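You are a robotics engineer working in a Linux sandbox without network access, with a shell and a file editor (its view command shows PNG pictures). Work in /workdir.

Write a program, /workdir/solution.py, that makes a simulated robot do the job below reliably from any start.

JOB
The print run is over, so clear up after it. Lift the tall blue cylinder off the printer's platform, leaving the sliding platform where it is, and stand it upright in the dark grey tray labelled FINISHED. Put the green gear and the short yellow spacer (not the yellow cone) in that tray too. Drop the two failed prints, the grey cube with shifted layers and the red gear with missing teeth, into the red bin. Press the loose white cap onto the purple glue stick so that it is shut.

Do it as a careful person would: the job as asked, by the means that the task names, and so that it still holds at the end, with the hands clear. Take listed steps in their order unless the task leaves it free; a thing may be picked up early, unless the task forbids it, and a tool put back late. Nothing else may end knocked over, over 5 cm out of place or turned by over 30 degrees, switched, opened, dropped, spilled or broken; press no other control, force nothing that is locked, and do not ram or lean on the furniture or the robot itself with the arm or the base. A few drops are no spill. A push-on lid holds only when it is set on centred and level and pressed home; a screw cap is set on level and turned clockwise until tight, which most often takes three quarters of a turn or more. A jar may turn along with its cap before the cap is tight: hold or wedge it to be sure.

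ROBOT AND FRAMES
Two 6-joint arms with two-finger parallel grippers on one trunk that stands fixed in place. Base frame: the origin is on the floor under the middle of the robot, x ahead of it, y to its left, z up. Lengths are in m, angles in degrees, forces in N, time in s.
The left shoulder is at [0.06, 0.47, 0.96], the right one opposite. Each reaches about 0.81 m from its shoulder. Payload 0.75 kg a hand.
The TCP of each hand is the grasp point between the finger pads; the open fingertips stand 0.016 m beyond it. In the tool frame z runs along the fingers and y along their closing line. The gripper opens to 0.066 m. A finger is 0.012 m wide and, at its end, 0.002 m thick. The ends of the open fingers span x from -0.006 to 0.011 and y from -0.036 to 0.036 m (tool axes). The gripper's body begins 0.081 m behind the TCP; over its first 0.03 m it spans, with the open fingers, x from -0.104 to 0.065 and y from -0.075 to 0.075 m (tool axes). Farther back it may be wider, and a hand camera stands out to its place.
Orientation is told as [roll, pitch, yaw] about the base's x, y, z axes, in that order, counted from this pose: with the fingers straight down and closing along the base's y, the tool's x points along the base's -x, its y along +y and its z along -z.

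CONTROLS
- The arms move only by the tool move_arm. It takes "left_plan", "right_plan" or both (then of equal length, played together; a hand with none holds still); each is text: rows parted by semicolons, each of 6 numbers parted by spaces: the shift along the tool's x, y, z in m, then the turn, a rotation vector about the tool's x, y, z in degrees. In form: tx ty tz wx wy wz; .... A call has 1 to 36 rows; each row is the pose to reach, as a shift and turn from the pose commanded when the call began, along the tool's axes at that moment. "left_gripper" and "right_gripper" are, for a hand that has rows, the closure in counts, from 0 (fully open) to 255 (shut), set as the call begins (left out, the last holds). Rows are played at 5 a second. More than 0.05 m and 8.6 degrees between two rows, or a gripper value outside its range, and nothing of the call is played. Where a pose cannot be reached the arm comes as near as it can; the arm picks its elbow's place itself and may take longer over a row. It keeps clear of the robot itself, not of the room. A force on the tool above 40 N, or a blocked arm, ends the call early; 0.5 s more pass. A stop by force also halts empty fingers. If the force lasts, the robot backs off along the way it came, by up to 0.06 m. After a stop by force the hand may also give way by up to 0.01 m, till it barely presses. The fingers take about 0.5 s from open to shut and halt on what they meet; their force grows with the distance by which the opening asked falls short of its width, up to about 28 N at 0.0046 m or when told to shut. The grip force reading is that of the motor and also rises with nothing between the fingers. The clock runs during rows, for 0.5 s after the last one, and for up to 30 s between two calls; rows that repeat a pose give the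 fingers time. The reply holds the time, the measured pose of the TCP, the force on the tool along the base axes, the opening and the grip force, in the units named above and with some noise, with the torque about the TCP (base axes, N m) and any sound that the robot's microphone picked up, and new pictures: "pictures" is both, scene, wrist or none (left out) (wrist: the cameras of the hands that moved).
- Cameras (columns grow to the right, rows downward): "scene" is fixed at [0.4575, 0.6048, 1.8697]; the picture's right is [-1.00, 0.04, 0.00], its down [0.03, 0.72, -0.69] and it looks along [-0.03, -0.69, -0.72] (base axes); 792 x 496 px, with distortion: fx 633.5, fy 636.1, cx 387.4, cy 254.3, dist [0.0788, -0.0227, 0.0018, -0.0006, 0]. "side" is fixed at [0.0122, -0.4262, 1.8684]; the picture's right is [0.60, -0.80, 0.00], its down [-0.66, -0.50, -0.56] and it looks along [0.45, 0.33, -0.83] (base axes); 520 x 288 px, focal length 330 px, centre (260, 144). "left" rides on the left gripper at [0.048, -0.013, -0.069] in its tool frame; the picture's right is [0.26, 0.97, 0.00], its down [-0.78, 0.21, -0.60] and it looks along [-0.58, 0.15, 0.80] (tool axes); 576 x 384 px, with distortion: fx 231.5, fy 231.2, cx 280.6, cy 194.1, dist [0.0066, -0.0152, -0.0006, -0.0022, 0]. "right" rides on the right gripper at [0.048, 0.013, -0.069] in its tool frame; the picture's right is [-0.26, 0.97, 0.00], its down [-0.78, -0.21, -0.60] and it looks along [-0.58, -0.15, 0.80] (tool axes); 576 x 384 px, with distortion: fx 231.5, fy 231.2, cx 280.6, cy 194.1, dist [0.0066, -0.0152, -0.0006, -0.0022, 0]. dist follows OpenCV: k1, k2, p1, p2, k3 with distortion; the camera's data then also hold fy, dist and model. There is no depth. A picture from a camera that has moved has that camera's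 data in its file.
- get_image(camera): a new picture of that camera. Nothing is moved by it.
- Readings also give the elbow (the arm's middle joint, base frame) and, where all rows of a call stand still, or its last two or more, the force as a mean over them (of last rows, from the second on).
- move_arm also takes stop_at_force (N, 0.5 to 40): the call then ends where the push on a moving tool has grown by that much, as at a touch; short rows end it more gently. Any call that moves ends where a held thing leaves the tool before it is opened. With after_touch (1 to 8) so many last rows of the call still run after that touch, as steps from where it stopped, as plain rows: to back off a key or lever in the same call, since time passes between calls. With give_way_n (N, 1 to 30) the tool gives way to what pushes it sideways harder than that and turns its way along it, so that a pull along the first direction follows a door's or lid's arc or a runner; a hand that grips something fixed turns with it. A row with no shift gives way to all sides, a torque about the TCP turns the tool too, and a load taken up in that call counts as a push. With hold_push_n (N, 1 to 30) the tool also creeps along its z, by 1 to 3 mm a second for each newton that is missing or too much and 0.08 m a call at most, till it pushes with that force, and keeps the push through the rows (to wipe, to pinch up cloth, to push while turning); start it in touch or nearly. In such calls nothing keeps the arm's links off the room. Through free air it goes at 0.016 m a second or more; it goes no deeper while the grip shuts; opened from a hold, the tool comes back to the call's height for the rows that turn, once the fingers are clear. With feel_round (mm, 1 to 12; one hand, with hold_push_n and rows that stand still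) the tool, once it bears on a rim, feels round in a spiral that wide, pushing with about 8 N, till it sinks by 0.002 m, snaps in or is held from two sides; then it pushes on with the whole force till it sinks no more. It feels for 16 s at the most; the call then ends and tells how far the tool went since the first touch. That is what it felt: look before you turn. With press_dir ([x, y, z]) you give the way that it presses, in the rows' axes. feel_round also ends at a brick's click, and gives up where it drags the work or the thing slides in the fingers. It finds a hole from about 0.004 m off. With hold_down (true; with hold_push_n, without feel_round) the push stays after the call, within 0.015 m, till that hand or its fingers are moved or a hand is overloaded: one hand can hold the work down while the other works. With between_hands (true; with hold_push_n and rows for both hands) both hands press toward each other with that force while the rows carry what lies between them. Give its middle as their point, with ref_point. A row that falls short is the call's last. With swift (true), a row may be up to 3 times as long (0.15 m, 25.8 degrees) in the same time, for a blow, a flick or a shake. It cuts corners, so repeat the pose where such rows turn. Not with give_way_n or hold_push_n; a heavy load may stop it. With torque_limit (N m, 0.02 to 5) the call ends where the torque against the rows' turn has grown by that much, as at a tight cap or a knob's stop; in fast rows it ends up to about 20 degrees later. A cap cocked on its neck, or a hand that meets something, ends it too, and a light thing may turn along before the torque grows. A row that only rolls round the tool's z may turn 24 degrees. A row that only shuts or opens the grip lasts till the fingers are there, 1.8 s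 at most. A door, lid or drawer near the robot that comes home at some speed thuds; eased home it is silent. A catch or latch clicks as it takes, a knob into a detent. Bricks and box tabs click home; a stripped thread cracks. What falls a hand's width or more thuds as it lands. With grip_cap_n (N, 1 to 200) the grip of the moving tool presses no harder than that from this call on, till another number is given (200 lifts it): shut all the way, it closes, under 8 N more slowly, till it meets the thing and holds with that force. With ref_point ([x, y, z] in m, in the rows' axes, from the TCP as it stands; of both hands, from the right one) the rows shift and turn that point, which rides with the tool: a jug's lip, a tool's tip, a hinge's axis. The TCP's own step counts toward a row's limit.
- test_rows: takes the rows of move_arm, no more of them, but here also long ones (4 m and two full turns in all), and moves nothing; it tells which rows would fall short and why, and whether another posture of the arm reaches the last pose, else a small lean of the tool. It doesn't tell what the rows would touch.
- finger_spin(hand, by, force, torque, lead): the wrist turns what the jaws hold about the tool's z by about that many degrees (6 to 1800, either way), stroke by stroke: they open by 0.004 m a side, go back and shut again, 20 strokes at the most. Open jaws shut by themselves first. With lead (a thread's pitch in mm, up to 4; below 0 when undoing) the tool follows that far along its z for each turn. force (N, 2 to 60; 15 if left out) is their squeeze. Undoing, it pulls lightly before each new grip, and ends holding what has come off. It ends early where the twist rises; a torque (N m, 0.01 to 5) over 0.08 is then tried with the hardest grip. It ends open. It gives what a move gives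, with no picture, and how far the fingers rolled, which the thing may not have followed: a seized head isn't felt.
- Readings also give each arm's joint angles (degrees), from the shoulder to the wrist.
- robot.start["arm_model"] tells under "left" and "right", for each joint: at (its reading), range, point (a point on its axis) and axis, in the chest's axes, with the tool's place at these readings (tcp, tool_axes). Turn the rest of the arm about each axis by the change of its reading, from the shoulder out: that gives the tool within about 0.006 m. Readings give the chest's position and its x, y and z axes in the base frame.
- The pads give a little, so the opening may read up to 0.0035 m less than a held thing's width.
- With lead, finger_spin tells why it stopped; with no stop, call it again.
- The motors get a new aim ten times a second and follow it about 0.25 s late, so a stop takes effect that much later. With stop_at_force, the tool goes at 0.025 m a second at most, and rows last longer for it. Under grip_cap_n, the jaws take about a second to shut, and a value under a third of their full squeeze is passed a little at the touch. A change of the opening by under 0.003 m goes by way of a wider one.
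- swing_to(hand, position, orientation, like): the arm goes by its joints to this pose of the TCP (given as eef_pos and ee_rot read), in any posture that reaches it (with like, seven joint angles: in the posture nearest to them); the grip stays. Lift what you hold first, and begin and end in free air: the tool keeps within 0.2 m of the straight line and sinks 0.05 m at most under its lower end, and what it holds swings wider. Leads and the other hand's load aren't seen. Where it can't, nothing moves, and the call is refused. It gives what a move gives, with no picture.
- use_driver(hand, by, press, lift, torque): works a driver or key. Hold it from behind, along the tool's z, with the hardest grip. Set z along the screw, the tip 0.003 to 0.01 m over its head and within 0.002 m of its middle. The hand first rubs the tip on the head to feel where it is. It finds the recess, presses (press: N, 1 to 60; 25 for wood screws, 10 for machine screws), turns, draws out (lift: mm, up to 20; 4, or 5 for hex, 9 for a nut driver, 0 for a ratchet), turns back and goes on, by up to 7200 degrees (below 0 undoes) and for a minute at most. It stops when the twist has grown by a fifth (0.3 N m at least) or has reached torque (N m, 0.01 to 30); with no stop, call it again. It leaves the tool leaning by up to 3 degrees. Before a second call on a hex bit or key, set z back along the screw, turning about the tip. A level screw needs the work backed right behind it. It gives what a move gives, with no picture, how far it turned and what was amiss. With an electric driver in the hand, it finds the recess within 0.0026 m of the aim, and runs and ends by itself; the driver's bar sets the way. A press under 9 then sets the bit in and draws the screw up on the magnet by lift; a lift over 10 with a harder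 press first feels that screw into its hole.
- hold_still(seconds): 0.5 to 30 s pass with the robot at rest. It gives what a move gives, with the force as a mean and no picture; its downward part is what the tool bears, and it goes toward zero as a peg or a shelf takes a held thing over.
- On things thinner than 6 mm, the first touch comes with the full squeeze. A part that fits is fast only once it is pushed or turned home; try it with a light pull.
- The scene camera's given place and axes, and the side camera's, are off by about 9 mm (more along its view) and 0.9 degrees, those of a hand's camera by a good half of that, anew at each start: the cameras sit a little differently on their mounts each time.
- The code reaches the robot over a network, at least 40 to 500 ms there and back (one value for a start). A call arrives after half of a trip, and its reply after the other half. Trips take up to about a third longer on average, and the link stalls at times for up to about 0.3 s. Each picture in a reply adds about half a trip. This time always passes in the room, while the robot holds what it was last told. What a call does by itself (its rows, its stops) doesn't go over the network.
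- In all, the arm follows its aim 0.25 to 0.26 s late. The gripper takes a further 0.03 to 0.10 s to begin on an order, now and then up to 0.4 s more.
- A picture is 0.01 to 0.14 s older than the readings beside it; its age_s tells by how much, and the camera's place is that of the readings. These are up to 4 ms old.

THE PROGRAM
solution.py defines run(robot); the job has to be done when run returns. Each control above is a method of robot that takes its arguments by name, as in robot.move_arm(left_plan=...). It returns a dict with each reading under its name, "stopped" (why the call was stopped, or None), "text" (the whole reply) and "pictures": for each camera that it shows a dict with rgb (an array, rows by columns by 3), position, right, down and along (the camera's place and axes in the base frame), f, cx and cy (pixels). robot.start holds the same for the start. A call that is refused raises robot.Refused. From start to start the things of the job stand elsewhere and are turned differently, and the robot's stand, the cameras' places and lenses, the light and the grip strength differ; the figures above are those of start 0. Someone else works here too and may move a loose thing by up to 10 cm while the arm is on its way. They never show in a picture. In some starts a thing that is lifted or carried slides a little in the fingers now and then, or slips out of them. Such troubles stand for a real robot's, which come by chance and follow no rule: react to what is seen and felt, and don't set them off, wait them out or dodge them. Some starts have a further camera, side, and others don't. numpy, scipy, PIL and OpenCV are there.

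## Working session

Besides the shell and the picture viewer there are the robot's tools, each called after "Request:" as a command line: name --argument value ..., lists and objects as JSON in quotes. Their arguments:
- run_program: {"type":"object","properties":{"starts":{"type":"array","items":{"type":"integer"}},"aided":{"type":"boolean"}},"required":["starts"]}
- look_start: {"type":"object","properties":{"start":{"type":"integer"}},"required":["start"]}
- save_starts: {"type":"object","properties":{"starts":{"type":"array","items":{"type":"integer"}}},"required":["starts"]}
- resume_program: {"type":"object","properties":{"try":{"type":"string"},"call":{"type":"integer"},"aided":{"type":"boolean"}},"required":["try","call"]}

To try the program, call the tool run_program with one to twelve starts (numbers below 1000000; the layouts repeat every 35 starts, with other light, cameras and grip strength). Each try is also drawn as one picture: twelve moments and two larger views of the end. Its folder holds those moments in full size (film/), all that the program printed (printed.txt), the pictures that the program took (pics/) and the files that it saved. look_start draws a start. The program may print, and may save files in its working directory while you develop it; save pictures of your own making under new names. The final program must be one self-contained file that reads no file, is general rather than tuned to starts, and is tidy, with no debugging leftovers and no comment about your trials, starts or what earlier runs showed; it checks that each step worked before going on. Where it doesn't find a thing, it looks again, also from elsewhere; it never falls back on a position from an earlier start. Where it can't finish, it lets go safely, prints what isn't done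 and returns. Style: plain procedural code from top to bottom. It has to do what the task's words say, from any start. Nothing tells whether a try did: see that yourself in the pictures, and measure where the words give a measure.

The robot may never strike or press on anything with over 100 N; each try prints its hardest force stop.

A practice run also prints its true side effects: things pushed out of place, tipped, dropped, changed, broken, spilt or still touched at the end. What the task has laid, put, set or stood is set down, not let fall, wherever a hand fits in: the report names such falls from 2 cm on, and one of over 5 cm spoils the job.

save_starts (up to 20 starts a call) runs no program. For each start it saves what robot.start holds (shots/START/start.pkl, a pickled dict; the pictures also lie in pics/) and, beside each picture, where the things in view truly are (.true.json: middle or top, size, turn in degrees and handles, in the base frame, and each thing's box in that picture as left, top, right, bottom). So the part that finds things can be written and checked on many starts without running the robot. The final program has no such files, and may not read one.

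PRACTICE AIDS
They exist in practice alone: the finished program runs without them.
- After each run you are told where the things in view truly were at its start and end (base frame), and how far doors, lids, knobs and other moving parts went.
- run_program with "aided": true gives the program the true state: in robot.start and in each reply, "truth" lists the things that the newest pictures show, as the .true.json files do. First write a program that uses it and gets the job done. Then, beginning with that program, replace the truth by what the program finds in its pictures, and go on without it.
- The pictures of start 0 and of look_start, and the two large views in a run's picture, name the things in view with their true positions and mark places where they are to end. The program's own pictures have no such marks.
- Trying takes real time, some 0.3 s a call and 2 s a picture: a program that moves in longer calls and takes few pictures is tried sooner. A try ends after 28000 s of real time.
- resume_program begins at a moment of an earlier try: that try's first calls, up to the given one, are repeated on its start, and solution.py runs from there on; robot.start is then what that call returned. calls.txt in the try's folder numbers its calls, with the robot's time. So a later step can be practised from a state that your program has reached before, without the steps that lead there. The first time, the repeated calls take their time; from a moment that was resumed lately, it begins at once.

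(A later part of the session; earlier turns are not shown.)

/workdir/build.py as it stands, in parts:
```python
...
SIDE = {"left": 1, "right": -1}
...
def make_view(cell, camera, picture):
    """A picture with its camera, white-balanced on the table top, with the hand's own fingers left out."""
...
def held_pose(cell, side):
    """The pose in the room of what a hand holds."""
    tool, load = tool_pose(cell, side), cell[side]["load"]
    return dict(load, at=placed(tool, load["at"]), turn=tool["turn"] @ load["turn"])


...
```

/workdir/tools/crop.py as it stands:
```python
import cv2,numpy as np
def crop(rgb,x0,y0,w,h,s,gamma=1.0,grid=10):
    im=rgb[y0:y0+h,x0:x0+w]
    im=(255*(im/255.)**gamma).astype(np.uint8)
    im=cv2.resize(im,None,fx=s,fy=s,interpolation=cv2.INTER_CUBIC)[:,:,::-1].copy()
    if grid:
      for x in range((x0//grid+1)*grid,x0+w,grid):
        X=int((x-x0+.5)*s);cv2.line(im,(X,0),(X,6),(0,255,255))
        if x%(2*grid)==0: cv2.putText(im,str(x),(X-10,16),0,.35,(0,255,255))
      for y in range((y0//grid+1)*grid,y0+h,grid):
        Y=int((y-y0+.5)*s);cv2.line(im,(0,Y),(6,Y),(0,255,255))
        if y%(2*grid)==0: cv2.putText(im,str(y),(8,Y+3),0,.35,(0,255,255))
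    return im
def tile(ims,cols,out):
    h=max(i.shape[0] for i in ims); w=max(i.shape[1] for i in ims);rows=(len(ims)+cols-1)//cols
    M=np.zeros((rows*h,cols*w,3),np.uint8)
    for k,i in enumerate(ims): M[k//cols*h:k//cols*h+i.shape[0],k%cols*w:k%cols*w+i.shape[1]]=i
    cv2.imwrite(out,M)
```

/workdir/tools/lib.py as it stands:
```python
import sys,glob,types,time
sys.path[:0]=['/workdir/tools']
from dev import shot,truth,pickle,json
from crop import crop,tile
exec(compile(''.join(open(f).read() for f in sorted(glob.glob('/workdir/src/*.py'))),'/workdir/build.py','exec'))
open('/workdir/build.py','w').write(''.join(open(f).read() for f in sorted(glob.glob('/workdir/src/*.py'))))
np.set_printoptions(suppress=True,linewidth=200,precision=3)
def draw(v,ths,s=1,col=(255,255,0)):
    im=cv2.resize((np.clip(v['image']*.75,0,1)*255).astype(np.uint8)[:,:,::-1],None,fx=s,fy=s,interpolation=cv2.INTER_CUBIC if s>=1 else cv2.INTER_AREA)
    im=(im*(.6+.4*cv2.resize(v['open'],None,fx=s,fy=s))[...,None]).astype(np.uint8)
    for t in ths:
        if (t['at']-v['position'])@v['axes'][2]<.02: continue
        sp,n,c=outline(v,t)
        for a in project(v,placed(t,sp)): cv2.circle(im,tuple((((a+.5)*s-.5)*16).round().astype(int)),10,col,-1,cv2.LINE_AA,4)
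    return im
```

View /workdir/runs/007_start0/film.png

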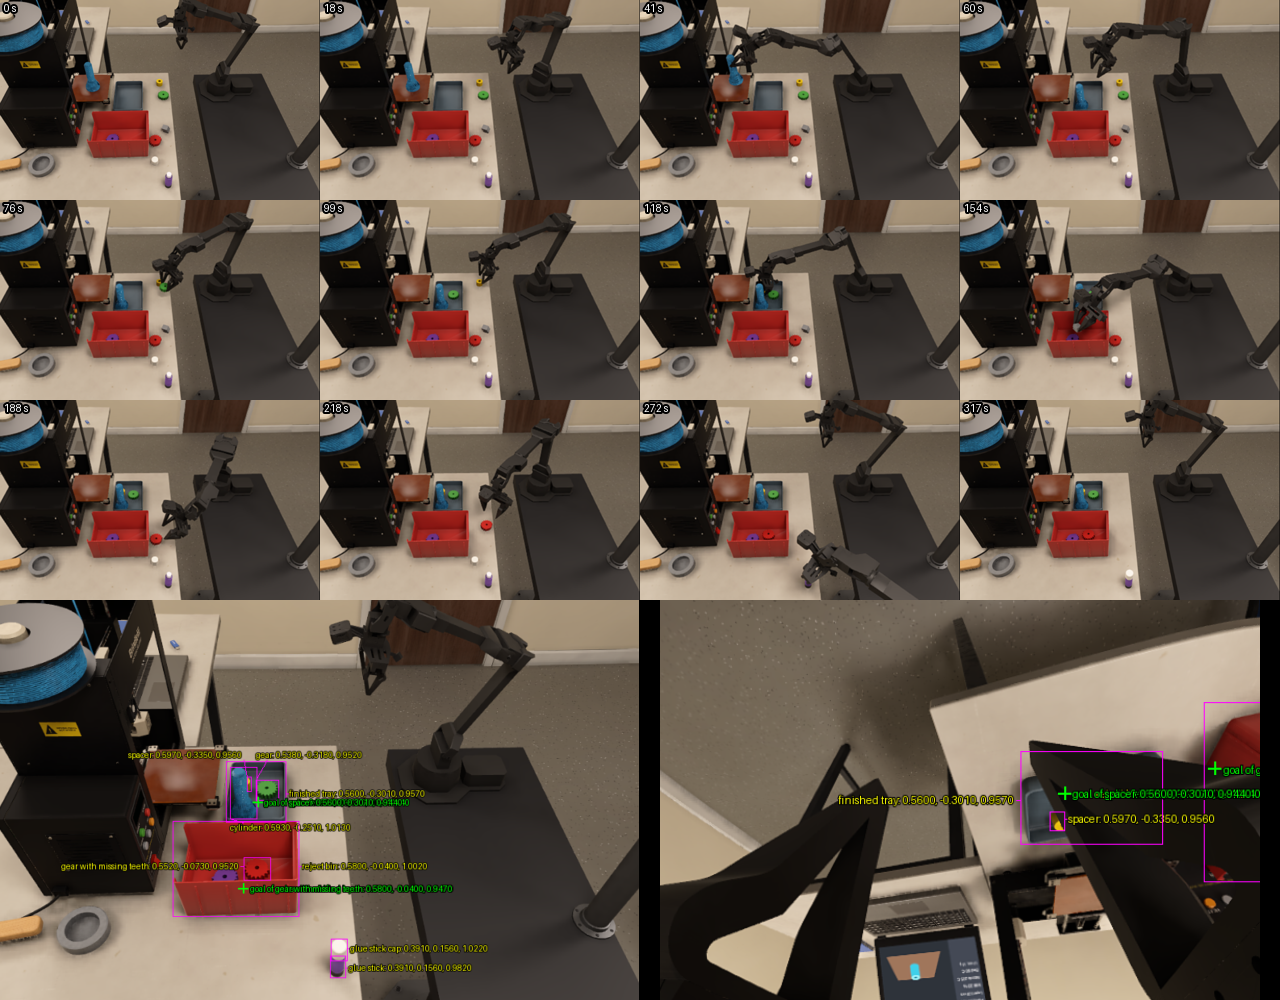

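```bash
cd /workdir; grep -v "joints allow a turn about the tool's z of: \[[-0-9., ]*\]$" runs/007_start0/printed.txt | cut -c1-210 | sed -n 176,204p
cat >> tools/lib.py <<'E'
def load_run(d):
    L,V=pickle.load(open(d+'/log.pkl','rb'))
    for _,_,r in L:
        for p in r.get('pictures',{}).values(): p['rgb']=cv2.imdecode(p['rgb'],cv2.IMREAD_COLOR)
    return L,V
def state_at(L,V,call,before=False):
    """call = number printed in the trace"""
    k=[i for i,v in enumerate(V) if v['call']==call-1][0]
    cell=pickle.loads(V[k]['state']);cam=V[k]['cam']
    if before:
        b=pickle.loads(V[k-1]['state']);cell['things']=b['things'];cell['spread']=b['spread'];cell['errors']=b['errors']
    return cell,cam,L[call-1][2]['pictures'][cam]
def show(L,V,call,s=.7):
    cell,cam,pic=state_at(L,V,call);v=make_view(cell,cam,pic)
    held={cell[h]['load']['name']:held_pose(cell,h) for h in SIDE if cell[h]['load']}
    im=draw(v,[t for k,t in {**cell['things'],**held}.items() if k not in cell['binned']],s);cv2.putText(im,str(call),(3,14),0,.5,(0,255,255));return im
E
cat > tools/sv.py <<'E'
from lib import *
L,V=load_run(glob.glob('/workdir/runs/'+sys.argv[1])[0]);s=float(sys.argv[2]);tile([show(L,V,int(c),s) for c in sys.argv[3:]],int(1250/(576*s)),'/workdir/view/a.png')
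E
python3 tools/sv.py 007_start0 .7 25 27 45 63 74 83 91 94 121
```

```text
139  see left want stick OK [-2.  -2.5  0.6] ['cap', 'sti'] load [ 9.1 -0.2 20. ] [-0.9 -3.6  0.2] lean 1.2
141  slide True to [ 389.6  153.1 1059.1] miss [ 0.5 -0.2  0.3] [-0.2 -0.  -0.1] F [ 1.6 -2.   7. ]
142  see left want stick OK [-2.1 -2.3  0.6] ['bin', 'cap', 'sti'] load [ 9.  -0.1 20. ] [-0.8 -3.6 -0.5] lean 1.0
   rel [ 0.5 -0.4 96.3] [-1.   1.  97.5]
144  slide True to [ 389.7  153.2 1052.1] miss [ 0.4  0.6 -0.3] [ 0.1 -0.   0.4] F [ 2.1 -2.9  8.5]
145  see left want stick OK [-2.1 -2.4  0.7] ['bin', 'cap', 'sti'] load [ 9.  -0.1 20.1] [-1.7 -3.7  0.2] lean 0.3
   rel [ 0.5  0.8 89. ] [ 0.   2.  89.5]
146  slide True to [ 389.6  153.1 1051.1] miss [ 0.3 -0.3 -0.2] [-0.1  0.2  0.3] F [ 10.6 -10.6   4.8]
147  see left want stick OK [-2.2 -2.5  0.7] ['bin', 'cap', 'sti'] load [ 9.  -0.1 20. ] [-1.1 -3.6 -0. ] lean 0.1
   rel [ 0.1 -0.1 88.8] [-1.   1.  89.5]
148  slide True to [ 389.7  153.  1045.1] miss [-0.4 -0.1  1.9] [-0.2 -0.  -0.1] F [ 10.7 -10.3   5.3]
149  see left want None   ['bin', 'cap', 'sti'] load [ 9.  -0.1 20. ] [-1.9 -2.4  0.1] lean 1.1
   rel [-0.4 -0.1 84.9] [-1.   0.  85.5]
150  slide True to [ 389.7  153.  1039.1] miss [ 2.1 -0.9  6.9] [-0.7 -1.  -0.1] F [ 5.6 -4.1 12.9]
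151  see left want None   ['bin', 'cap', 'sti'] load [ 8.6 -0.  19.9] [-1.9 -2.5  0. ] lean 2.6
   rel [ 1.9 -0.3 77.9] [ 1.   0.  78.5]
152  slide True to [ 389.7  153.  1033.1] miss [-0.9 -0.7  0. ] [ 0.1 -0.1 -0.1] F [ 2.2 -0.9  7.1]
153  see left want None   ['bin', 'cap', 'sti'] load [ 8.6 -0.  20. ] [-1.  -3.  -0.4] lean 3.0
   rel [-0.  -0.7 70.5] [-1.   0.  70.5]
154  slide True to [ 389.7  153.  1029.1] miss [-0.2 -1.   1.7] [-0.1 -0.2  0.1] F [ 3.9 -4.1 11.1]
155  see left want None   ['bin', 'cap', 'sti'] load [ 8.6 -0.  20. ] [-1.2 -2.7 -0.3] lean 2.6
   rel [ 0.7 -1.3 68.6] [ 0.  -1.  69.5]
156   !! None | left joints allow a turn about the tool's z of: [170.0, -170.0] / heard: snap
156  slide True to [ 389.7  153.  1024.1] miss [ 1.9 -2.1  5.4] [-0.7 -0.8  0.1] F [ 7.5 -7.5 17. ]
157  see left want None   ['bin', 'cap', 'sti'] load [ 8.9 -0.  19.7] [-0.5 -2.7 -1.4] lean 1.5
   rel [ 2.2 -2.  67.5] [ 0.  -1.  68.5]
158  slide True to [ 389.7  153.  1019.1] miss [ 2.1 -2.7  9.9] [-1.1 -1.2  0.2] F [ 6.8 -7.5 19. ]
159  see left want None   ['bin', 'cap', 'sti'] load [ 8.9 -0.  19.6] [-1.  -3.1 -1.7] lean 2.1
   rel [ 2.8 -2.5 67.1] [ 1.   0.  68.5]
```

View /workdir/view/a.png

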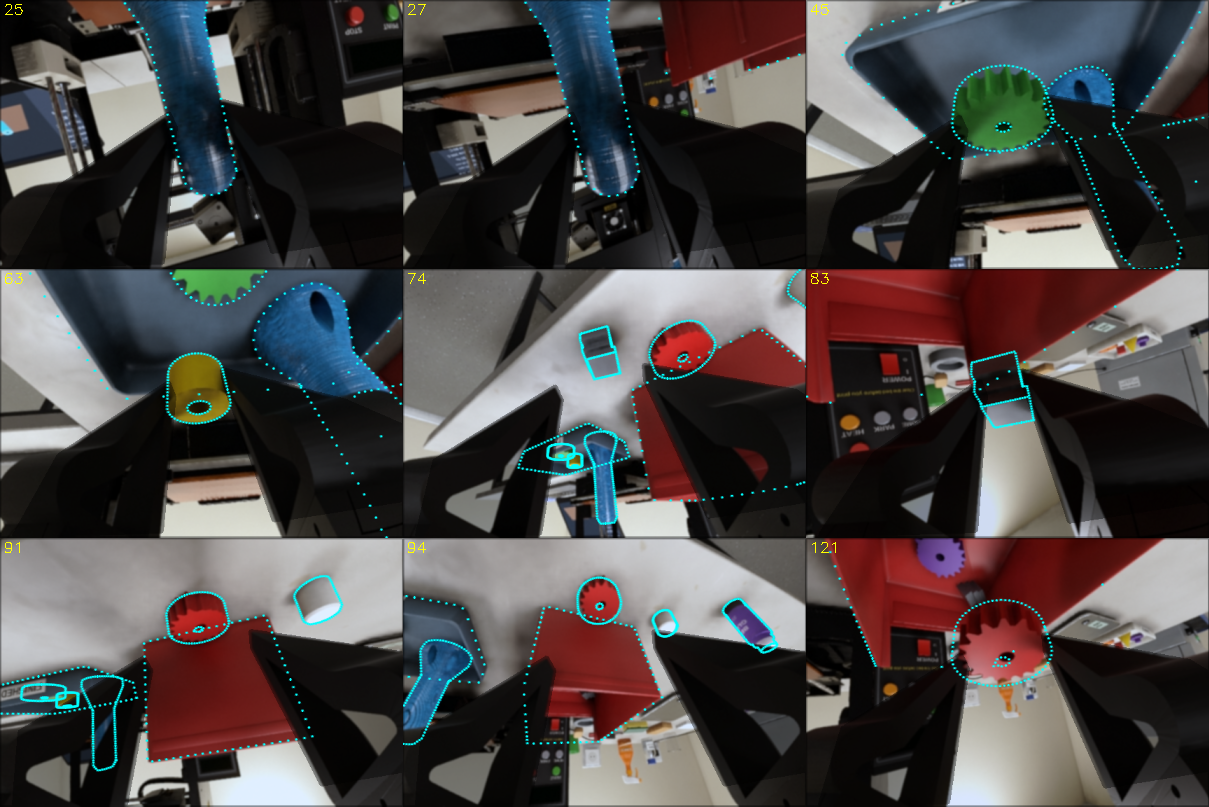

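```bash
cd /workdir && wc -l src/*.py exp/*.py tools/*.py && cat mk.sh && cat src/a_head.py src/b_shapes.py
```

```text
    66 src/a_head.py
    96 src/b_shapes.py
   294 src/c_vision.py
   180 src/d_arm.py
   282 src/e_world.py
   212 src/f_plan.py
   209 src/g_job.py
    55 exp/base.py
    20 exp/cap1.py
    36 exp/e1.py
    39 exp/e2.py
    18 exp/e3.py
    12 exp/e4.py
    66 exp/tail.py
    18 tools/crop.py
    25 tools/cstat.py
    19 tools/dev.py
    46 tools/fing.py
    53 tools/fing2.py
    38 tools/fing3.py
    16 tools/handov.py
    57 tools/joint.py
    31 tools/lib.py
    13 tools/mont.py
    15 tools/offs.py
    32 tools/shapefit.py
     6 tools/summ.py
     2 tools/sv.py
    19 tools/tfixed.py
    13 tools/tplan.py
    11 tools/tsetup.py
  1999 total
#!/bin/sh
cd /workdir; cat src/*.py "$@" exp/tail.py > solution.py
"""Clears up after a print run: sorts the prints into tray and bin, then shuts the glue stick.

Things are found by fitting their outlines to the pictures. One Kalman filter holds the poses of
the things together with the errors of the joint readings and of the fixed cameras. Lengths are in
metres and angles in degrees. A thing is a dict: its name, the middle of its foot (at) and its axes (turn).
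"""

import cv2
import numpy as np
from scipy.ndimage import maximum_filter, maximum_filter1d
from scipy.spatial.transform import Rotation

TABLE = 0.94
PLATFORM = 1.044
UP = np.array([0.0, 0.0, 1.0])
SIDE = {"left": 1, "right": -1}


# ---------------------------------------------------------------- geometry

def turn(vector):
    """Rotation matrix of a rotation vector."""
    return cv2.Rodrigues(np.radians(np.asarray(vector, float)))[0]


def turn_vector(matrix):
    return Rotation.from_matrix(matrix).as_rotvec(degrees=True)


def rz(angle):
    return turn([0, 0, angle])


def ry(angle):
    return turn([0, angle, 0])


def bearing(vector):
    return np.degrees(np.arctan2(vector[1], vector[0]))


def lean(thing):
    """How far a thing is from standing upright."""
    return np.degrees(np.arccos(np.clip(thing["turn"][2, 2], -1, 1)))


def placed(thing, points):
    """Points given in a thing's own axes, in the frame that the thing is given in."""
    return points @ thing["turn"].T + thing["at"]


def relative(frame, points):
    """The inverse of placed."""
    return (points - frame["at"]) @ frame["turn"]


def nudged(thing, change):
    return dict(thing, at=thing["at"] + change[:3], turn=turn(change[3:]) @ thing["turn"])


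def ramp(value, middle, width):
    return np.clip(0.5 + (value - middle) / width, 0, 1)


def grid(*ranges):
    return np.stack(np.meshgrid(*ranges, indexing="ij"), -1).reshape(-1, len(ranges))


# ---------------------------------------------------------------- the things

def lathe(*profile):
    """Corner points of a convex round body, given as (radius, height) pairs."""
    a = np.linspace(0, 2 * np.pi, 48, endpoint=False)
    return np.concatenate([np.c_[r * np.cos(a), r * np.sin(a), np.full(48, z)] for r, z in profile])


def slab(length, width, heights, corner=0.0, shift=(0.0, 0.0)):
    """Corner points of a rounded rectangle, at each of the heights."""
    a = np.radians(np.arange(0, 360, 15) + 7.5)
    x = np.sign(np.cos(a)) * (length / 2 - corner) + corner * np.cos(a) + shift[0]
    y = np.sign(np.sin(a)) * (width / 2 - corner) + corner * np.sin(a) + shift[1]
    return np.concatenate([np.c_[x, y, np.full(24, z)] for z in heights])


def gear(colour):
    return dict(parts=[(colour, lathe((0.0273, 0), (0.0273, 0.016)))], lines=[lathe((0.0041, 0.016))],
                radius=0.027, height=0.016, teeth=18, width=0.054, hold=0.008)


# Parts are convex and have one colour each; lines lie on the top face. The fingers take a thing at
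# the height "hold", where it is "width" wide. "walls" is half the outer size and the wall's thickness.
SHAPES = {
    "bin": dict(parts=[("red", np.r_[slab(0.228, 0.139, [0], 0.004), slab(0.233, 0.151, [0.124], 0.003)])],
                lines=[], radius=0.09, height=0.125, walls=(0.1175, 0.076, 0.008), yaws=(-15, 0, 15)),
    "tray": dict(parts=[("slate", np.r_[slab(0.131, 0.191, [0], 0.008), slab(0.142, 0.199, [0.033], 0.012)])],
                 lines=[], radius=0.075, height=0.035, walls=(0.07, 0.1, 0.008), yaws=range(-40, 41, 20)),
    "cylinder": dict(parts=[("blue", lathe((0.0308, 0), (0.0308, 0.01), (0.0155, 0.0485))),
                            ("blue", lathe((0.0155, 0.0485), (0.0153, 0.131), (0.0107, 0.138)))],
                     lines=[], radius=0.03, height=0.138, width=0.031, hold=0.1),
    "stick": dict(parts=[("purple", lathe((0.0128, 0.0095), (0.0128, 0.0668))),
                         ("purple", lathe((0.0107, 0.0668), (0.0107, 0.0745))),
                         ("black", lathe((0.0129, 0), (0.0129, 0.0095))),
                         ("white", lathe((0.0083, 0.0745), (0.0083, 0.085)))],
                  lines=[lathe((0.0083, 0.085))], radius=0.014, height=0.085, width=0.0256, hold=0.045),
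    "green gear": gear("green"),
    "red gear": gear("red"),
    "spacer": dict(parts=[("yellow", lathe((0.0168, 0), (0.0168, 0.024)))], lines=[lathe((0.0063, 0.024))],
                   radius=0.017, height=0.024, width=0.0336, hold=0.012),
    "cube": dict(parts=[("grey", slab(0.0246, 0.0246, [0, 0.0095], shift=(-0.0041, -0.0009))),
                        ("grey", slab(0.0246, 0.0246, [0.0095, 0.018], shift=(0.0005, -0.0009))),
                        ("grey", slab(0.0246, 0.0246, [0.018, 0.025], shift=(0.0041, 0.0013)))],
                 lines=[slab(0.0246, 0.0246, [0.025], shift=(0.0041, 0.0013))],
                 radius=0.015, height=0.025, yaws=range(0, 360, 20), width=0.027, hold=0.012),
    "cap": dict(parts=[("white", lathe((0.0138, 0), (0.0138, 0.0253), (0.0121, 0.028)))], lines=[],
                radius=0.014, height=0.028, width=0.0276, hold=0.015),
}


def middle(thing):
    return placed(thing, UP * SHAPES[thing["name"]]["height"] / 2)


def corners(thing):
    return placed(thing, np.concatenate([points for _, points in SHAPES[thing["name"]]["parts"]]))


def within(box, point, margin=0.0):
    """Whether a point lies over the inside of the tray or bin, at least a margin from its walls."""
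    length, width, wall = SHAPES[box["name"]]["walls"]
    return bool((np.abs(relative(box, point)[..., :2]) < np.array([length, width]) - wall - margin).all())


def prisms(thing):
    """A thing as upright prisms: rows of x, y, yaw, half length, half width, corner radius, bottom, top."""
    shape = SHAPES[thing["name"]]
    rows = []
    if "walls" in shape:
        length, width, wall = shape["walls"]
        for sign in (-1, 1):
            for x, y, *half in ((length - wall / 2, 0, wall / 2, width), (0, width - wall / 2, length, wall / 2)):
                at = placed(thing, sign * np.array([x, y, 0]))
                rows.append([*at[:2], bearing(thing["turn"][:, 0]), *half, 0, TABLE, TABLE + shape["height"]])
        return rows
    for _, points in shape["parts"]:
        points = placed(thing, points)
        centre, size, yaw = cv2.minAreaRect(np.float32(1000 * points[:, :2]))
        half = np.array(size) / 2000
        corner = half.min() if "yaws" not in shape and lean(thing) < 20 else 0
        rows.append([*np.array(centre) / 1000, yaw, *half, corner, points[:, 2].min(), points[:, 2].max()])
    return rows


def prism_distances(points, rows):
    """Signed distance from each point to each prism."""
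    x, y, yaw, length, width, corner, low, high = np.float32(rows).T
    px, py, pz = np.moveaxis(np.float32(points), -1, 0)[..., None]
    cos, sin = np.cos(np.radians(yaw)), np.sin(np.radians(yaw))
    a = np.abs((px - x) * cos + (py - y) * sin) - (length - corner)
    b = np.abs((py - y) * cos - (px - x) * sin) - (width - corner)
    a = np.sqrt(np.maximum(a, 0) ** 2 + np.maximum(b, 0) ** 2) + np.minimum(np.maximum(a, b), 0) - corner
    b = np.maximum(pz - high, low - pz)
    return np.sqrt(np.maximum(a, 0) ** 2 + np.maximum(b, 0) ** 2) + np.minimum(np.maximum(a, b), 0)
```

```bash
cd /workdir && cat src/c_vision.py
```

```text
# ---------------------------------------------------------------- fitting things to one picture

# Hue range, least saturation, most saturation and least brightness, with the table taken as white.
COLOURS = {
    "green": (95, 150, 0.16, 2.0, 0.08),
    "red": (-16, 11, 0.33, 2.0, 0.10),
    "yellow": (38, 68, 0.28, 2.0, 0.20),
    "purple": (248, 300, 0.28, 2.0, 0.10),
    "blue": (192, 217, 0.42, 2.0, 0.12),
    "slate": (195, 228, 0.14, 0.56, 0.12),
}


def lens(picture):
    return dict(f=picture["f"], fy=picture.get("fy", picture["f"]), cx=picture["cx"], cy=picture["cy"],
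                dist=picture.get("dist", np.zeros(5)))


def project(view, points):
    """Pixel places of points."""
    q = (points - view["position"]) @ view["axes"].T
    depth = np.maximum(q[..., 2], 0.002)
    x, y = np.clip(q[..., 0] / depth, -9, 9), np.clip(q[..., 1] / depth, -9, 9)
    k1, k2, p1, p2, k3 = view["dist"]
    rr = np.minimum(x * x + y * y, 2.6)
    gain = 1 + rr * (k1 + rr * (k2 + rr * k3))
    u = x * gain + 2 * p1 * x * y + p2 * (rr + 2 * x * x)
    v = y * gain + 2 * p2 * x * y + p1 * (rr + 2 * y * y)
    return np.stack([view["cx"] + view["f"] * u, view["cy"] + view["fy"] * v], -1)


def sample(image, uv):
    """Values of an image at pixel places; zero outside it."""
    places = np.asarray(uv, np.float32).reshape(-1, uv.shape[-2], 2)
    return cv2.remap(image, places, None, cv2.INTER_LINEAR).reshape(uv.shape[:-1] + image.shape[2:])


def masked(view, point_sets):
    """The view with the convex outline of each set of points, and a rim round it, left out."""
    still_open = view["open"].copy()
    for points in point_sets:
        if ((points - view["position"]) @ view["axes"][2]).max() > 0.01:
            hull = cv2.convexHull(np.rint(project(view, points)).astype(np.int32))
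            cv2.fillConvexPoly(still_open, hull, 0)
            cv2.polylines(still_open, [hull], True, 0, 5)
    return dict(view, open=still_open)


def table_white(view, rgb, before):
    """The colour of the table top in a picture, or the colour from before if too little of it shows."""
    table = grid(np.arange(0.22, 0.7, 0.006), np.arange(-0.55, 0.6, 0.006), [TABLE])
    pixels = sample(rgb, project(view, table)[None])[0]
    pixels = pixels[(pixels.min(1) > 0.62 * pixels.max(1)) & (pixels.min(1) > 90) & (pixels[:, 0] > pixels[:, 2])]
    if len(pixels) < 200:
        return before
    pixels = pixels[pixels.sum(1) >= np.percentile(pixels.sum(1), 25)]
    unclipped = pixels[pixels.max(1) < 245]
    tint = np.median(unclipped if len(unclipped) > 50 else pixels, axis=0)
    return tint * np.median(pixels[:, 1]) / tint[1]


def colour_map(view, colour):
    """How well each pixel matches a colour, from 0 to 1."""
    if colour not in view["maps"]:
        hue, saturation, value = view["hsv"].transpose(2, 0, 1)
        if colour in COLOURS:
            low, high, least, most, dark = COLOURS[colour]
            off = np.abs((hue - (low + high) / 2 + 180) % 360 - 180)
            match = ramp(-off, (low - high) / 2, 6) * ramp(saturation, least, 0.1) * ramp(-saturation, -most, 0.1)
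            match *= ramp(value, dark, 0.06)
        elif colour == "black":
            match = ramp(-value, -0.4, 0.2)
        else:
            match = ramp(-saturation, -0.27, 0.1) * ramp(value, 0.45 if colour == "white" else 0.2, 0.1)
        view["maps"][colour] = match.astype(np.float32)
    return view["maps"][colour]


def inside(hull, uv):
    """Which pixel places lie inside a convex outline."""
    along = np.roll(hull, -1, 0) - hull
    outward = along[:, ::-1] * [1, -1]
    return (uv @ outward.T <= (hull * outward).sum(1)).all(-1)


def outline(view, thing, most=70):
    """Sample points along a thing's edges in a view: their places on the thing, outward normals and colours."""
    shape = SHAPES[thing["name"]]
    pieces = shape["parts"] + [("line", points) for points in shape["lines"]]
    hulls = []
    for _, points in pieces:
        uv = project(view, placed(thing, points))
        order = cv2.convexHull(uv.astype(np.float32), returnPoints=False)[:, 0]
        hulls.append((uv[order], points[order]))
    longest = max(cv2.arcLength(uv.astype(np.float32), True) for uv, _ in hulls)
    spots, normals, colours = [], [], []
    for index, (uv, points) in enumerate(hulls):
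        along = np.roll(uv, -1, 0) - uv
        lengths = np.linalg.norm(along, axis=1) + 1e-9
        ends = np.cumsum(lengths)
        stations = np.arange(0, ends[-1], max(longest / most, 1.5))
        k = np.searchsorted(ends, stations)
        share = (1 - (ends[k] - stations) / lengths[k])[:, None]
        here = uv[k] + share * along[k]
        normal = along[k, ::-1] * [1, -1] / lengths[k, None]
        covered = np.zeros(len(k), bool)
        for other in range(len(shape["parts"])):
            if other != index:
                covered |= inside(hulls[other][0], here + normal)
        keep = ~covered
        if pieces[index][0] == "line":
            ray = view["position"] - placed(thing, points.mean(0))
            keep = covered & (ray @ thing["turn"][:, 2] > 0.1 * np.linalg.norm(ray))
        spots.append((points[k] + share * (np.roll(points, -1, 0)[k] - points[k]))[keep])
        normals.append(normal[keep])
        colours += [pieces[index][0]] * keep.sum()
    return np.concatenate(spots), np.concatenate(normals), np.array(colours)


def showing(view, thing):
    """The share of a thing that lies in the open part of a view."""
    points = corners(thing)
    ahead = (points - view["position"]) @ view["axes"][2] > 0.015
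    if ahead.mean() < 0.9:
        return 0.0
    return float((sample(view["open"], project(view, placed(thing, outline(view, thing, 30)[0]))[None]) > 0.99).mean())


def edge_profiles(view, uv, normals, colours, reach):
    """Edge strength along each normal, counted only where the part's own colour ends."""
    steps = np.arange(-reach - 2, reach + 2.01, 0.5)
    path = uv[:, None] + steps[:, None] * normals[:, None]
    across = normals[:, None, ::-1] * [1, -1]
    values = sum(sample(view["image"], path + k * across) for k in (-1, 0, 1)) / 3
    change = values[:, 5:-3] - values[:, 3:-5]
    strength = np.linalg.norm(change, axis=2) / (values[:, 4:-4].mean(2) + 0.3)
    for colour in set(colours) - {"line"}:
        rows = colours == colour
        match = sample(colour_map(view, colour), path[rows])
        if colour in COLOURS:
            strength[rows] *= np.clip(1.5 * (match[:, :-8] - match[:, 8:]), 0, 1)
        else:
            strength[rows] *= match[:, :-8]
    return steps[4:-4], strength * (sample(view["open"], path[:, 4:-4]) > 0.99)


def find_edges(view, thing, reach):
    """For each outline point: how far out the picture's edge lies, how clear it is and whether it counts."""
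    spots, normals, colours = outline(view, thing)
    uv = project(view, placed(thing, spots))
    steps, strength = edge_profiles(view, uv, normals, colours, reach)
    peaks = (strength[:, 1:-1] >= strength[:, :-2]) & (strength[:, 1:-1] > strength[:, 2:])
    merit = peaks * np.sqrt(strength[:, 1:-1]) * np.exp(-(steps[1:-1] / reach) ** 2)
    rows, k = np.arange(len(uv)), merit.argmax(1) + 1
    before, peak, after = strength[rows, k - 1], strength[rows, k], strength[rows, k + 1]
    offset = steps[k] + 0.25 * np.clip((before - after) / np.minimum(before - 2 * peak + after, -1e-9), -1, 1)
    clear = (merit.max(1) > 0) * ramp(peak, 0.025, 0.03)
    counts = sample(view["open"], uv[None])[0] > 0.99
    teeth = SHAPES[thing["name"]].get("teeth")
    if teeth:
        rim = colours != "line"
        reached = np.where(clear[rim] > 0.5, offset[rim], -99)
        tips = maximum_filter1d(reached, 2 * int(round(rim.sum() / teeth / 2)) + 1, mode="wrap")
        counts[rim] &= reached >= tips - 0.4
    return spots, normals, colours, offset, clear, counts


def edge_slopes(view, points, normals):
    """Pixels that each edge point moves along its normal for a metre along each axis."""
    moved = project(view, points + 1e-4 * np.eye(3)[:, None]) - project(view, points)
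    return (moved * normals).sum(2).T / 1e-4


def pixel_radius(view, thing):
    return SHAPES[thing["name"]]["radius"] * view["f"] / max((middle(thing) - view["position"]) @ view["axes"][2], 0.03)


def vote(view, thing, slack):
    """Slides and scales the outline to where most edges agree; returns that agreement and the moved thing."""
    spots, normals, colours = outline(view, thing, 40)
    points = placed(thing, spots)
    ray = middle(thing) - view["position"]
    pixel = np.linalg.norm(ray) / view["f"] * max(ray @ view["axes"][2] / np.linalg.norm(ray), 0.1) ** 1.5
    reach = int(np.clip(min(0.7 * pixel_radius(view, thing), 2 * max(slack[:3]) / pixel), 4, 28))
    steps, strength = edge_profiles(view, project(view, points), normals, colours, reach + 4)
    strength = cv2.GaussianBlur(np.sqrt(np.minimum(strength, 0.16)), (0, 0), sigmaX=1 + reach / 8, sigmaY=0.01)
    first = np.cross(view["axes"][1], ray)
    first /= np.linalg.norm(first)
    across = np.linspace(-reach, reach, min(2 * reach + 1, 21)) * pixel
    on_level = slack[2] < 0.002
    shifts = grid(across, across, [0] if on_level else np.linspace(-0.15, 0.15, 11))
    shifts = shifts @ [first, np.cross(ray, first) / np.linalg.norm(ray), ray]
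    if on_level:
        shifts -= shifts[:, 2:] * ray / min(ray[2], -0.01)
    k = np.rint((shifts @ edge_slopes(view, points, normals).T - steps[0]) * 2).astype(int)
    agreement = np.pad(strength, ((0, 0), (1, 1)))[np.arange(len(spots)), np.clip(k + 1, 0, len(steps) + 1)].mean(1)
    agreement = (agreement + 1e-6) / (1 + 0.03 * ((shifts / slack[:3]) ** 2).sum(1))
    best = agreement.argmax()
    return agreement[best], dict(thing, at=thing["at"] + shifts[best])


def refine(view, thing, slack, expected):
    """Fits a thing's pose to the edges. Slack is how far each of its six pose values may be from the expected.

    The fit also tells what the edges alone say: "free" is the change they ask for, "doubt" its covariance.
    """
    prior = np.diag(1 / np.r_[slack, 0.5 if "teeth" in SHAPES[thing["name"]] else 0.25] ** 2)
    widest = float(np.clip(0.2 * pixel_radius(view, thing), 2.5, 10))
    for reach in np.rint(2 * np.geomspace(widest, 2, 5)) / 2:
        spots, normals, colours, offset, clear, counts = find_edges(view, thing, reach)
        points = placed(thing, spots)
        slopes = edge_slopes(view, points, normals)
        rows = np.c_[slopes, np.radians(np.cross(points - thing["at"], slopes)), colours != "line"]
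        away = np.r_[thing["at"] - expected["at"], turn_vector(thing["turn"] @ expected["turn"].T), 0]
        change = np.zeros(7)
        for _ in range(4):
            weight = counts * clear / (1 + ((offset - rows @ change) / (reach / 3)) ** 2) ** 2
            evidence = rows.T @ (rows * weight[:, None])
            change = np.linalg.solve(evidence + prior, rows.T @ (weight * offset) - prior @ away)
        thing = nudged(thing, change[:6])
    misses = offset - rows @ change
    agrees = counts * clear * np.exp(-(misses / max(0.9, 0.02 * pixel_radius(view, thing))) ** 2 / 2)
    doubt = np.linalg.inv(evidence + np.diag(np.r_[[25] * 3, [0.001] * 3, prior[6, 6]]))
    free = doubt @ (rows.T @ (weight * misses) - np.r_[np.zeros(6), prior[6, 6] * change[6]])
    return dict(thing, support=agrees.sum() / max(counts.sum(), 8), free=free[:6], doubt=doubt[:6, :6])


def plain_likeness(view, thing):
    """Whether a colourless thing is an even patch on bare table: bluer than it, and brighter (cap) or darker (cube)."""
    shape = SHAPES[thing["name"]]
    centre = project(view, middle(thing))
    rim = project(view, placed(thing, outline(view, thing, 40)[0]))
    face = project(view, placed(thing, lathe((0.55 * shape["radius"], shape["height"]))))
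    ring = np.concatenate([centre + k * (rim - centre) for k in (1.5, 2)])
    face, ring = (uv[sample(view["open"], uv[None])[0] > 0.99][None] for uv in (face, ring))
    if min(face.size, ring.size) < 16:
        return 0.0
    bare = sample(colour_map(view, "white"), ring)[0] > 0.5
    if bare.mean() < 0.35:
        return 0.0
    face = np.log(sample(view["image"], face)[0] + 0.01)
    table = np.log(np.median(sample(view["image"], ring)[0][bare], axis=0) + 0.01)
    red, green, blue = np.median(face, axis=0) - table
    if thing["name"] == "cap":
        shade = ramp(green, 0.08, 0.12) * ramp(green + table[1], -0.2, 0.2)
    else:
        shade = ramp(-abs(green + 0.17), -0.27, 0.14)
    tint = ramp(blue - green, 0.025, 0.04) * ramp(blue - red, 0.04, 0.06) * ramp(table[0] - table[2], -0.07, 0.05)
    return shade * tint * ramp(-face[:, 1].std(), -0.18, 0.14) * ramp(bare.mean(), 0.5, 0.3) * ramp(table[1], -0.5, 0.25)


def likeness(view, thing):
    """How sure it is, from 0 to 1, that the fitted outline shows this very thing."""
    sure = thing["support"] * ramp(showing(view, thing), 0.35, 0.3)
    colour, points = SHAPES[thing["name"]]["parts"][0]
    if sure == 0 or colour not in COLOURS:
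        return float(sure and sure * plain_likeness(view, thing))
    uv = project(view, placed(thing, points.mean(0) + 0.7 * (points - points.mean(0))))[None]
    filled = sample(colour_map(view, colour) * view["open"], uv).sum() / (sample(view["open"], uv).sum() + 1)
    return float(sure * ramp(filled, 0.5, 0.4))


def seeds(view, name, low, high, level):
    """Likely places of a thing within a rectangle, best first."""
    shape = SHAPES[name]
    step, pad = max(0.002, shape["radius"] / 8), 3 * shape["radius"]
    xs, ys = (np.arange(low[k] - pad, high[k] + pad, step) for k in (0, 1))
    points = grid(xs, ys, [level + 0.55 * shape["height"]]).reshape(len(xs), len(ys), 3)
    uv = project(view, points)
    colour = shape["parts"][0][0]
    match = sample(colour_map(view, colour) * view["open"], uv)
    size = 0.55 * shape["radius"] / step
    near, far = (cv2.GaussianBlur(match, (0, 0), k * size) for k in (1, 2.5))
    response = near - 0.7 * far - 0.1
    if colour not in COLOURS:
        tint = sample(np.log((view["image"][..., 2] + 0.03) / (view["image"][..., 0] + 0.03)), uv) * match
        inner, outer = (cv2.GaussianBlur(tint, (0, 0), k * size) for k in (1, 2.5))
        response = (inner / (near + 0.01) - outer / (far + 0.01)) * ramp(near, 0.6, 0.4) - 0.004
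    wanted = ((points[..., :2] >= low) & (points[..., :2] <= high)).all(-1)
    wanted &= (points - view["position"]) @ view["axes"][2] > 0.04
    peaks = (response >= maximum_filter(response, int(3 * size) | 1)) & (response > 0) & wanted
    return [np.r_[point[:2], level] for point in points[peaks][np.argsort(-response[peaks])]]


def fit_from(view, start, slack, yaws=(0,)):
    """The best fit that begins at a rough pose, trying the given turns about the upright."""
    tries = sorted((vote(view, dict(start, turn=rz(yaw) @ start["turn"]), slack) for yaw in yaws), key=lambda t: -t[0])
    fits = []
    for _, thing in tries[:3]:
        fit = refine(view, vote(view, thing, slack)[1], slack, dict(thing, at=start["at"]))
        fits.append(dict(fit, sure=likeness(view, fit)))
    return max(fits, key=lambda fit: fit["sure"])
```

```bash
cd /workdir && cat src/d_arm.py
```

```text
# ---------------------------------------------------------------- the arms

# For each joint: the step from the joint before it, and which of its own axes it turns about.
LINKS = [((0, 0, 0), 2), ((0, 0, 0), 1), ((0.0596, 0, 0.3), 1), ((0, 0, 0.3), 2), ((0, 0, 0), 1), ((0, 0, 0), 2)]
HAND_LENGTH = 0.1997
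LOWEST = np.array([-150, -80, 22, -150, -90, -160])
HIGHEST = np.array([150, 62, 160, 150, 117, 160])
FINGERS_DOWN = np.diag([-1.0, 1.0, -1.0])
FULL_GAP = 0.066
FLAT = 58


def shoulder(side):
    return np.array([0.06, 0.47 * SIDE[side], 0.96])


def hand_axes(yaw, tilt):
    """Tool axes with a level closing line; tilt swings the fingers from straight down toward the yaw."""
    return rz(yaw) @ ry(-tilt) @ FINGERS_DOWN


def tilt_of(tool):
    return 180 - lean(tool)


def chain(side, angles):
    """The tool's pose for these joint angles, with the joints' places and the tool's motion per degree."""
    at, axes, joints, lines = shoulder(side), np.eye(3), [], []
    for (step, axis), angle in zip(LINKS, angles):
        at = at + axes @ step
        axes = axes @ turn(angle * np.eye(3)[axis])
        joints.append(at)
        lines.append(axes[:, axis])
    joints, lines, at = np.array(joints), np.array(lines), at + HAND_LENGTH * axes[:, 2]
    return dict(at=at, turn=axes, joints=joints, slopes=np.r_[np.radians(np.cross(lines, at - joints)).T, lines.T])


def posture(side, tool):
    """Joint angles for a tool pose with the elbow up, or None where the arm does not reach it."""
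    wrist = tool["at"] - HAND_LENGTH * tool["turn"][:, 2] - shoulder(side)
    upper, fore, span = np.hypot(0.0596, 0.3), 0.3, np.linalg.norm(wrist)
    if not 0.1 < span < upper + fore:
        return None
    crook = np.arctan2(0.0596, 0.3)
    lift = np.arccos(wrist[2] / span) - np.arccos((upper ** 2 + span ** 2 - fore ** 2) / (2 * upper * span)) - crook
    bend = np.arccos((span ** 2 - upper ** 2 - fore ** 2) / (2 * upper * fore)) + crook
    rest = (rz(bearing(wrist)) @ ry(np.degrees(lift + bend))).T @ tool["turn"]
    sign = 1 if rest[0, 2] > 0 else -1
    angles = np.array([bearing(wrist), np.degrees(lift), np.degrees(bend), bearing(sign * rest[:, 2]),
                       sign * np.degrees(np.arccos(np.clip(rest[2, 2], -1, 1))), bearing(sign * rest[2] * [-1, 1, 0])])
    return angles if ((angles > LOWEST) & (angles < HIGHEST)).all() else None


def solve(side, tool, seed, offsets=0.0, straight=False):
    """Joint readings near the seed for a tool pose. Straight gives up the yaw to keep the forearm unrolled."""
    weights = np.diag([1000, 1000, 1000, 2, 2, 0 if straight else 2.0]) ** 2
    pull = np.diag([0, 0, 0, 100.0 * straight, 0, 0])
    angles = np.array(seed, float)
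    for _ in range(12):
        now = chain(side, angles + offsets)
        miss = np.r_[tool["at"] - now["at"], turn_vector(tool["turn"] @ now["turn"].T)]
        pushed = now["slopes"].T @ weights
        step = np.linalg.solve(pushed @ now["slopes"] + pull + 0.05 * np.eye(6), pushed @ miss - pull @ angles)
        angles = np.clip(angles + np.clip(step, -20, 20), LOWEST - 7, HIGHEST + 4)
        if np.abs(step).max() < 0.01:
            break
    return angles


def offsets(cell, side):
    """By how much the true joint angles are thought to differ from the readings."""
    return cell["errors"][SLOTS[side]].reshape(2, 6).sum(0)


def tool_pose(cell, side):
    return chain(side, cell[side]["angles"] + offsets(cell, side))


def angles_for(cell, side, tool, seed=None):
    """Joint readings that truly bring the tool to a pose, or None."""
    seed = posture(side, tool) if seed is None else seed
    if seed is None:
        return None
    if tilt_of(tool) > FLAT:
        seed = seed * [1, 1, 1, 0, 1, 0]
    return solve(side, tool, seed, offsets(cell, side), tilt_of(tool) > FLAT)


def read(cell, reply):
    """Takes both arms' readings from a reply."""
    for side, sign in SIDE.items():
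        arm = cell[side]
        seed = np.array(reply[side + "_joint angles"])[[0, 1, 3, 4, 5, 6]] * [-sign, 1, 1, -sign, 1, -sign]
        axes = Rotation.from_euler("xyz", reply[side + "_ee_rot"], degrees=True).as_matrix() @ FINGERS_DOWN
        angles = solve(side, dict(at=np.array(reply[side + "_eef_pos"]), turn=axes), seed)
        fade(cell, side, np.linalg.norm(angles - arm.get("angles", angles)))
        arm.update(angles=angles, gap=reply[side + "_finger_gap"], force=np.array(reply[side + "_wrist_force"]))


def expected_lag(cell, side, angles, ways):
    """Reading minus command at each joint, after it has turned the given way (0 up, 1 down)."""
    reach = np.linalg.norm((chain(side, angles)["at"] - shoulder(side))[:2])
    lags = np.array([[-0.1, 0.15, -0.05, -0.2, -0.2, -0.1], [0.1, 4.2 * reach, 0.65, 0.2, 0.55, 0.1]])
    return (lags + cell[side]["learnt"])[ways, range(6)]


def swing(cell, side, aim):
    """Sets the commanded pose outright, so that later rows count from a known pose."""
    tool = chain(side, aim)
    angles = Rotation.from_matrix(tool["turn"] @ FINGERS_DOWN).as_euler("xyz", degrees=True)
    read(cell, cell["robot"].swing_to(hand=side, position=tool["at"].tolist(), orientation=angles.tolist()))
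    cell[side]["aim"] = aim


def play(cell, side, aims, **options):
    """Commands a list of joint angles as rows. Returns the last reply; its "stopped" tells of trouble."""
    arm = cell[side]
    while aims:
        batch, aims = aims[:36], aims[36:]
        origin = chain(side, arm["aim"])
        rows = [np.r_[relative(origin, tool["at"]), turn_vector(origin["turn"].T @ tool["turn"])]
                for tool in (chain(side, aim) for aim in batch)]
        options[side + "_plan"] = "; ".join(" ".join(f"{value:.6f}" for value in row) for row in rows)
        reply = cell["robot"].move_arm(**options)
        read(cell, reply)
        arm["aim"] = batch[-1]
        if reply["stopped"] or "out of reach" in reply["text"]:
            arm["aim"] = arm["angles"]
            if "commanded pose is now the measured one" not in reply["text"]:
                swing(cell, side, arm["angles"] - expected_lag(cell, side, arm["angles"], arm["ways"]))
            return dict(reply, stopped=reply["stopped"] or "out of reach")
    return reply


def follow(cell, side, path, pace=0.035, learn=True, **options):
    """Moves through a list of joint readings, making up for the joints' lag. True if nothing stopped it."""
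    arm = cell[side]
    aims, ways, last = [arm["aim"]], arm["ways"], arm["angles"]
    for angles in path:
        ways = np.where(np.abs(angles - last) > 0.08, (angles < last).astype(int), ways)
        last = np.where(np.abs(angles - last) > 0.08, angles, last)
        start, aim = aims[-1], angles - expected_lag(cell, side, angles, ways)
        motion = np.abs(chain(side, (start + aim) / 2)["slopes"] @ (aim - start))
        count = max(np.linalg.norm(motion[:3]) / pace, np.linalg.norm(motion[3:]) / 6, np.abs(aim - start).max() / 7)
        aims += list(np.linspace(start, aim, int(count) + 2)[1:])
    reply = play(cell, side, aims[1:] + aims[-1:], **options)
    arm["ways"] = ways
    if learn and not reply["stopped"]:
        learnt = arm["learnt"][ways, range(6)] + 0.6 * (arm["angles"] - path[-1])
        arm["learnt"][ways, range(6)] = np.clip(learnt, -1.2, 1.2)
    return not reply["stopped"]


def line(cell, side, start, goal):
    """Joint readings along a straight line of the tool, from a posture to a pose."""
    begin = chain(side, start + offsets(cell, side))
    change = np.r_[goal["at"] - begin["at"], turn_vector(goal["turn"] @ begin["turn"].T)]
    path = [start]
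    for share in np.linspace(0, 1, int(np.linalg.norm(change[:3]) / 0.015) + 2)[1:]:
        path.append(angles_for(cell, side, nudged(begin, share * change), path[-1]))
    return path[1:]


def slide(cell, side, goal, tolerance=None, **options):
    """Moves the tool straight to a pose; with a tolerance it corrects until it is that near."""
    for _ in range(5):
        if not follow(cell, side, line(cell, side, cell[side]["angles"], goal), 0.02, **options):
            return False
        miss = np.linalg.norm(tool_pose(cell, side)["at"] - goal["at"])
        if tolerance is None or miss < tolerance:
            return True
    return miss < 2 * tolerance + 0.001


def set_gap(cell, side, gap):
    """Opens or shuts the fingers where they are."""
    counts = int(np.clip(round(255 * (1 - gap / FULL_GAP)), 0, 255))
    play(cell, side, [cell[side]["aim"]] * 3, **{side + "_gripper": counts})
```

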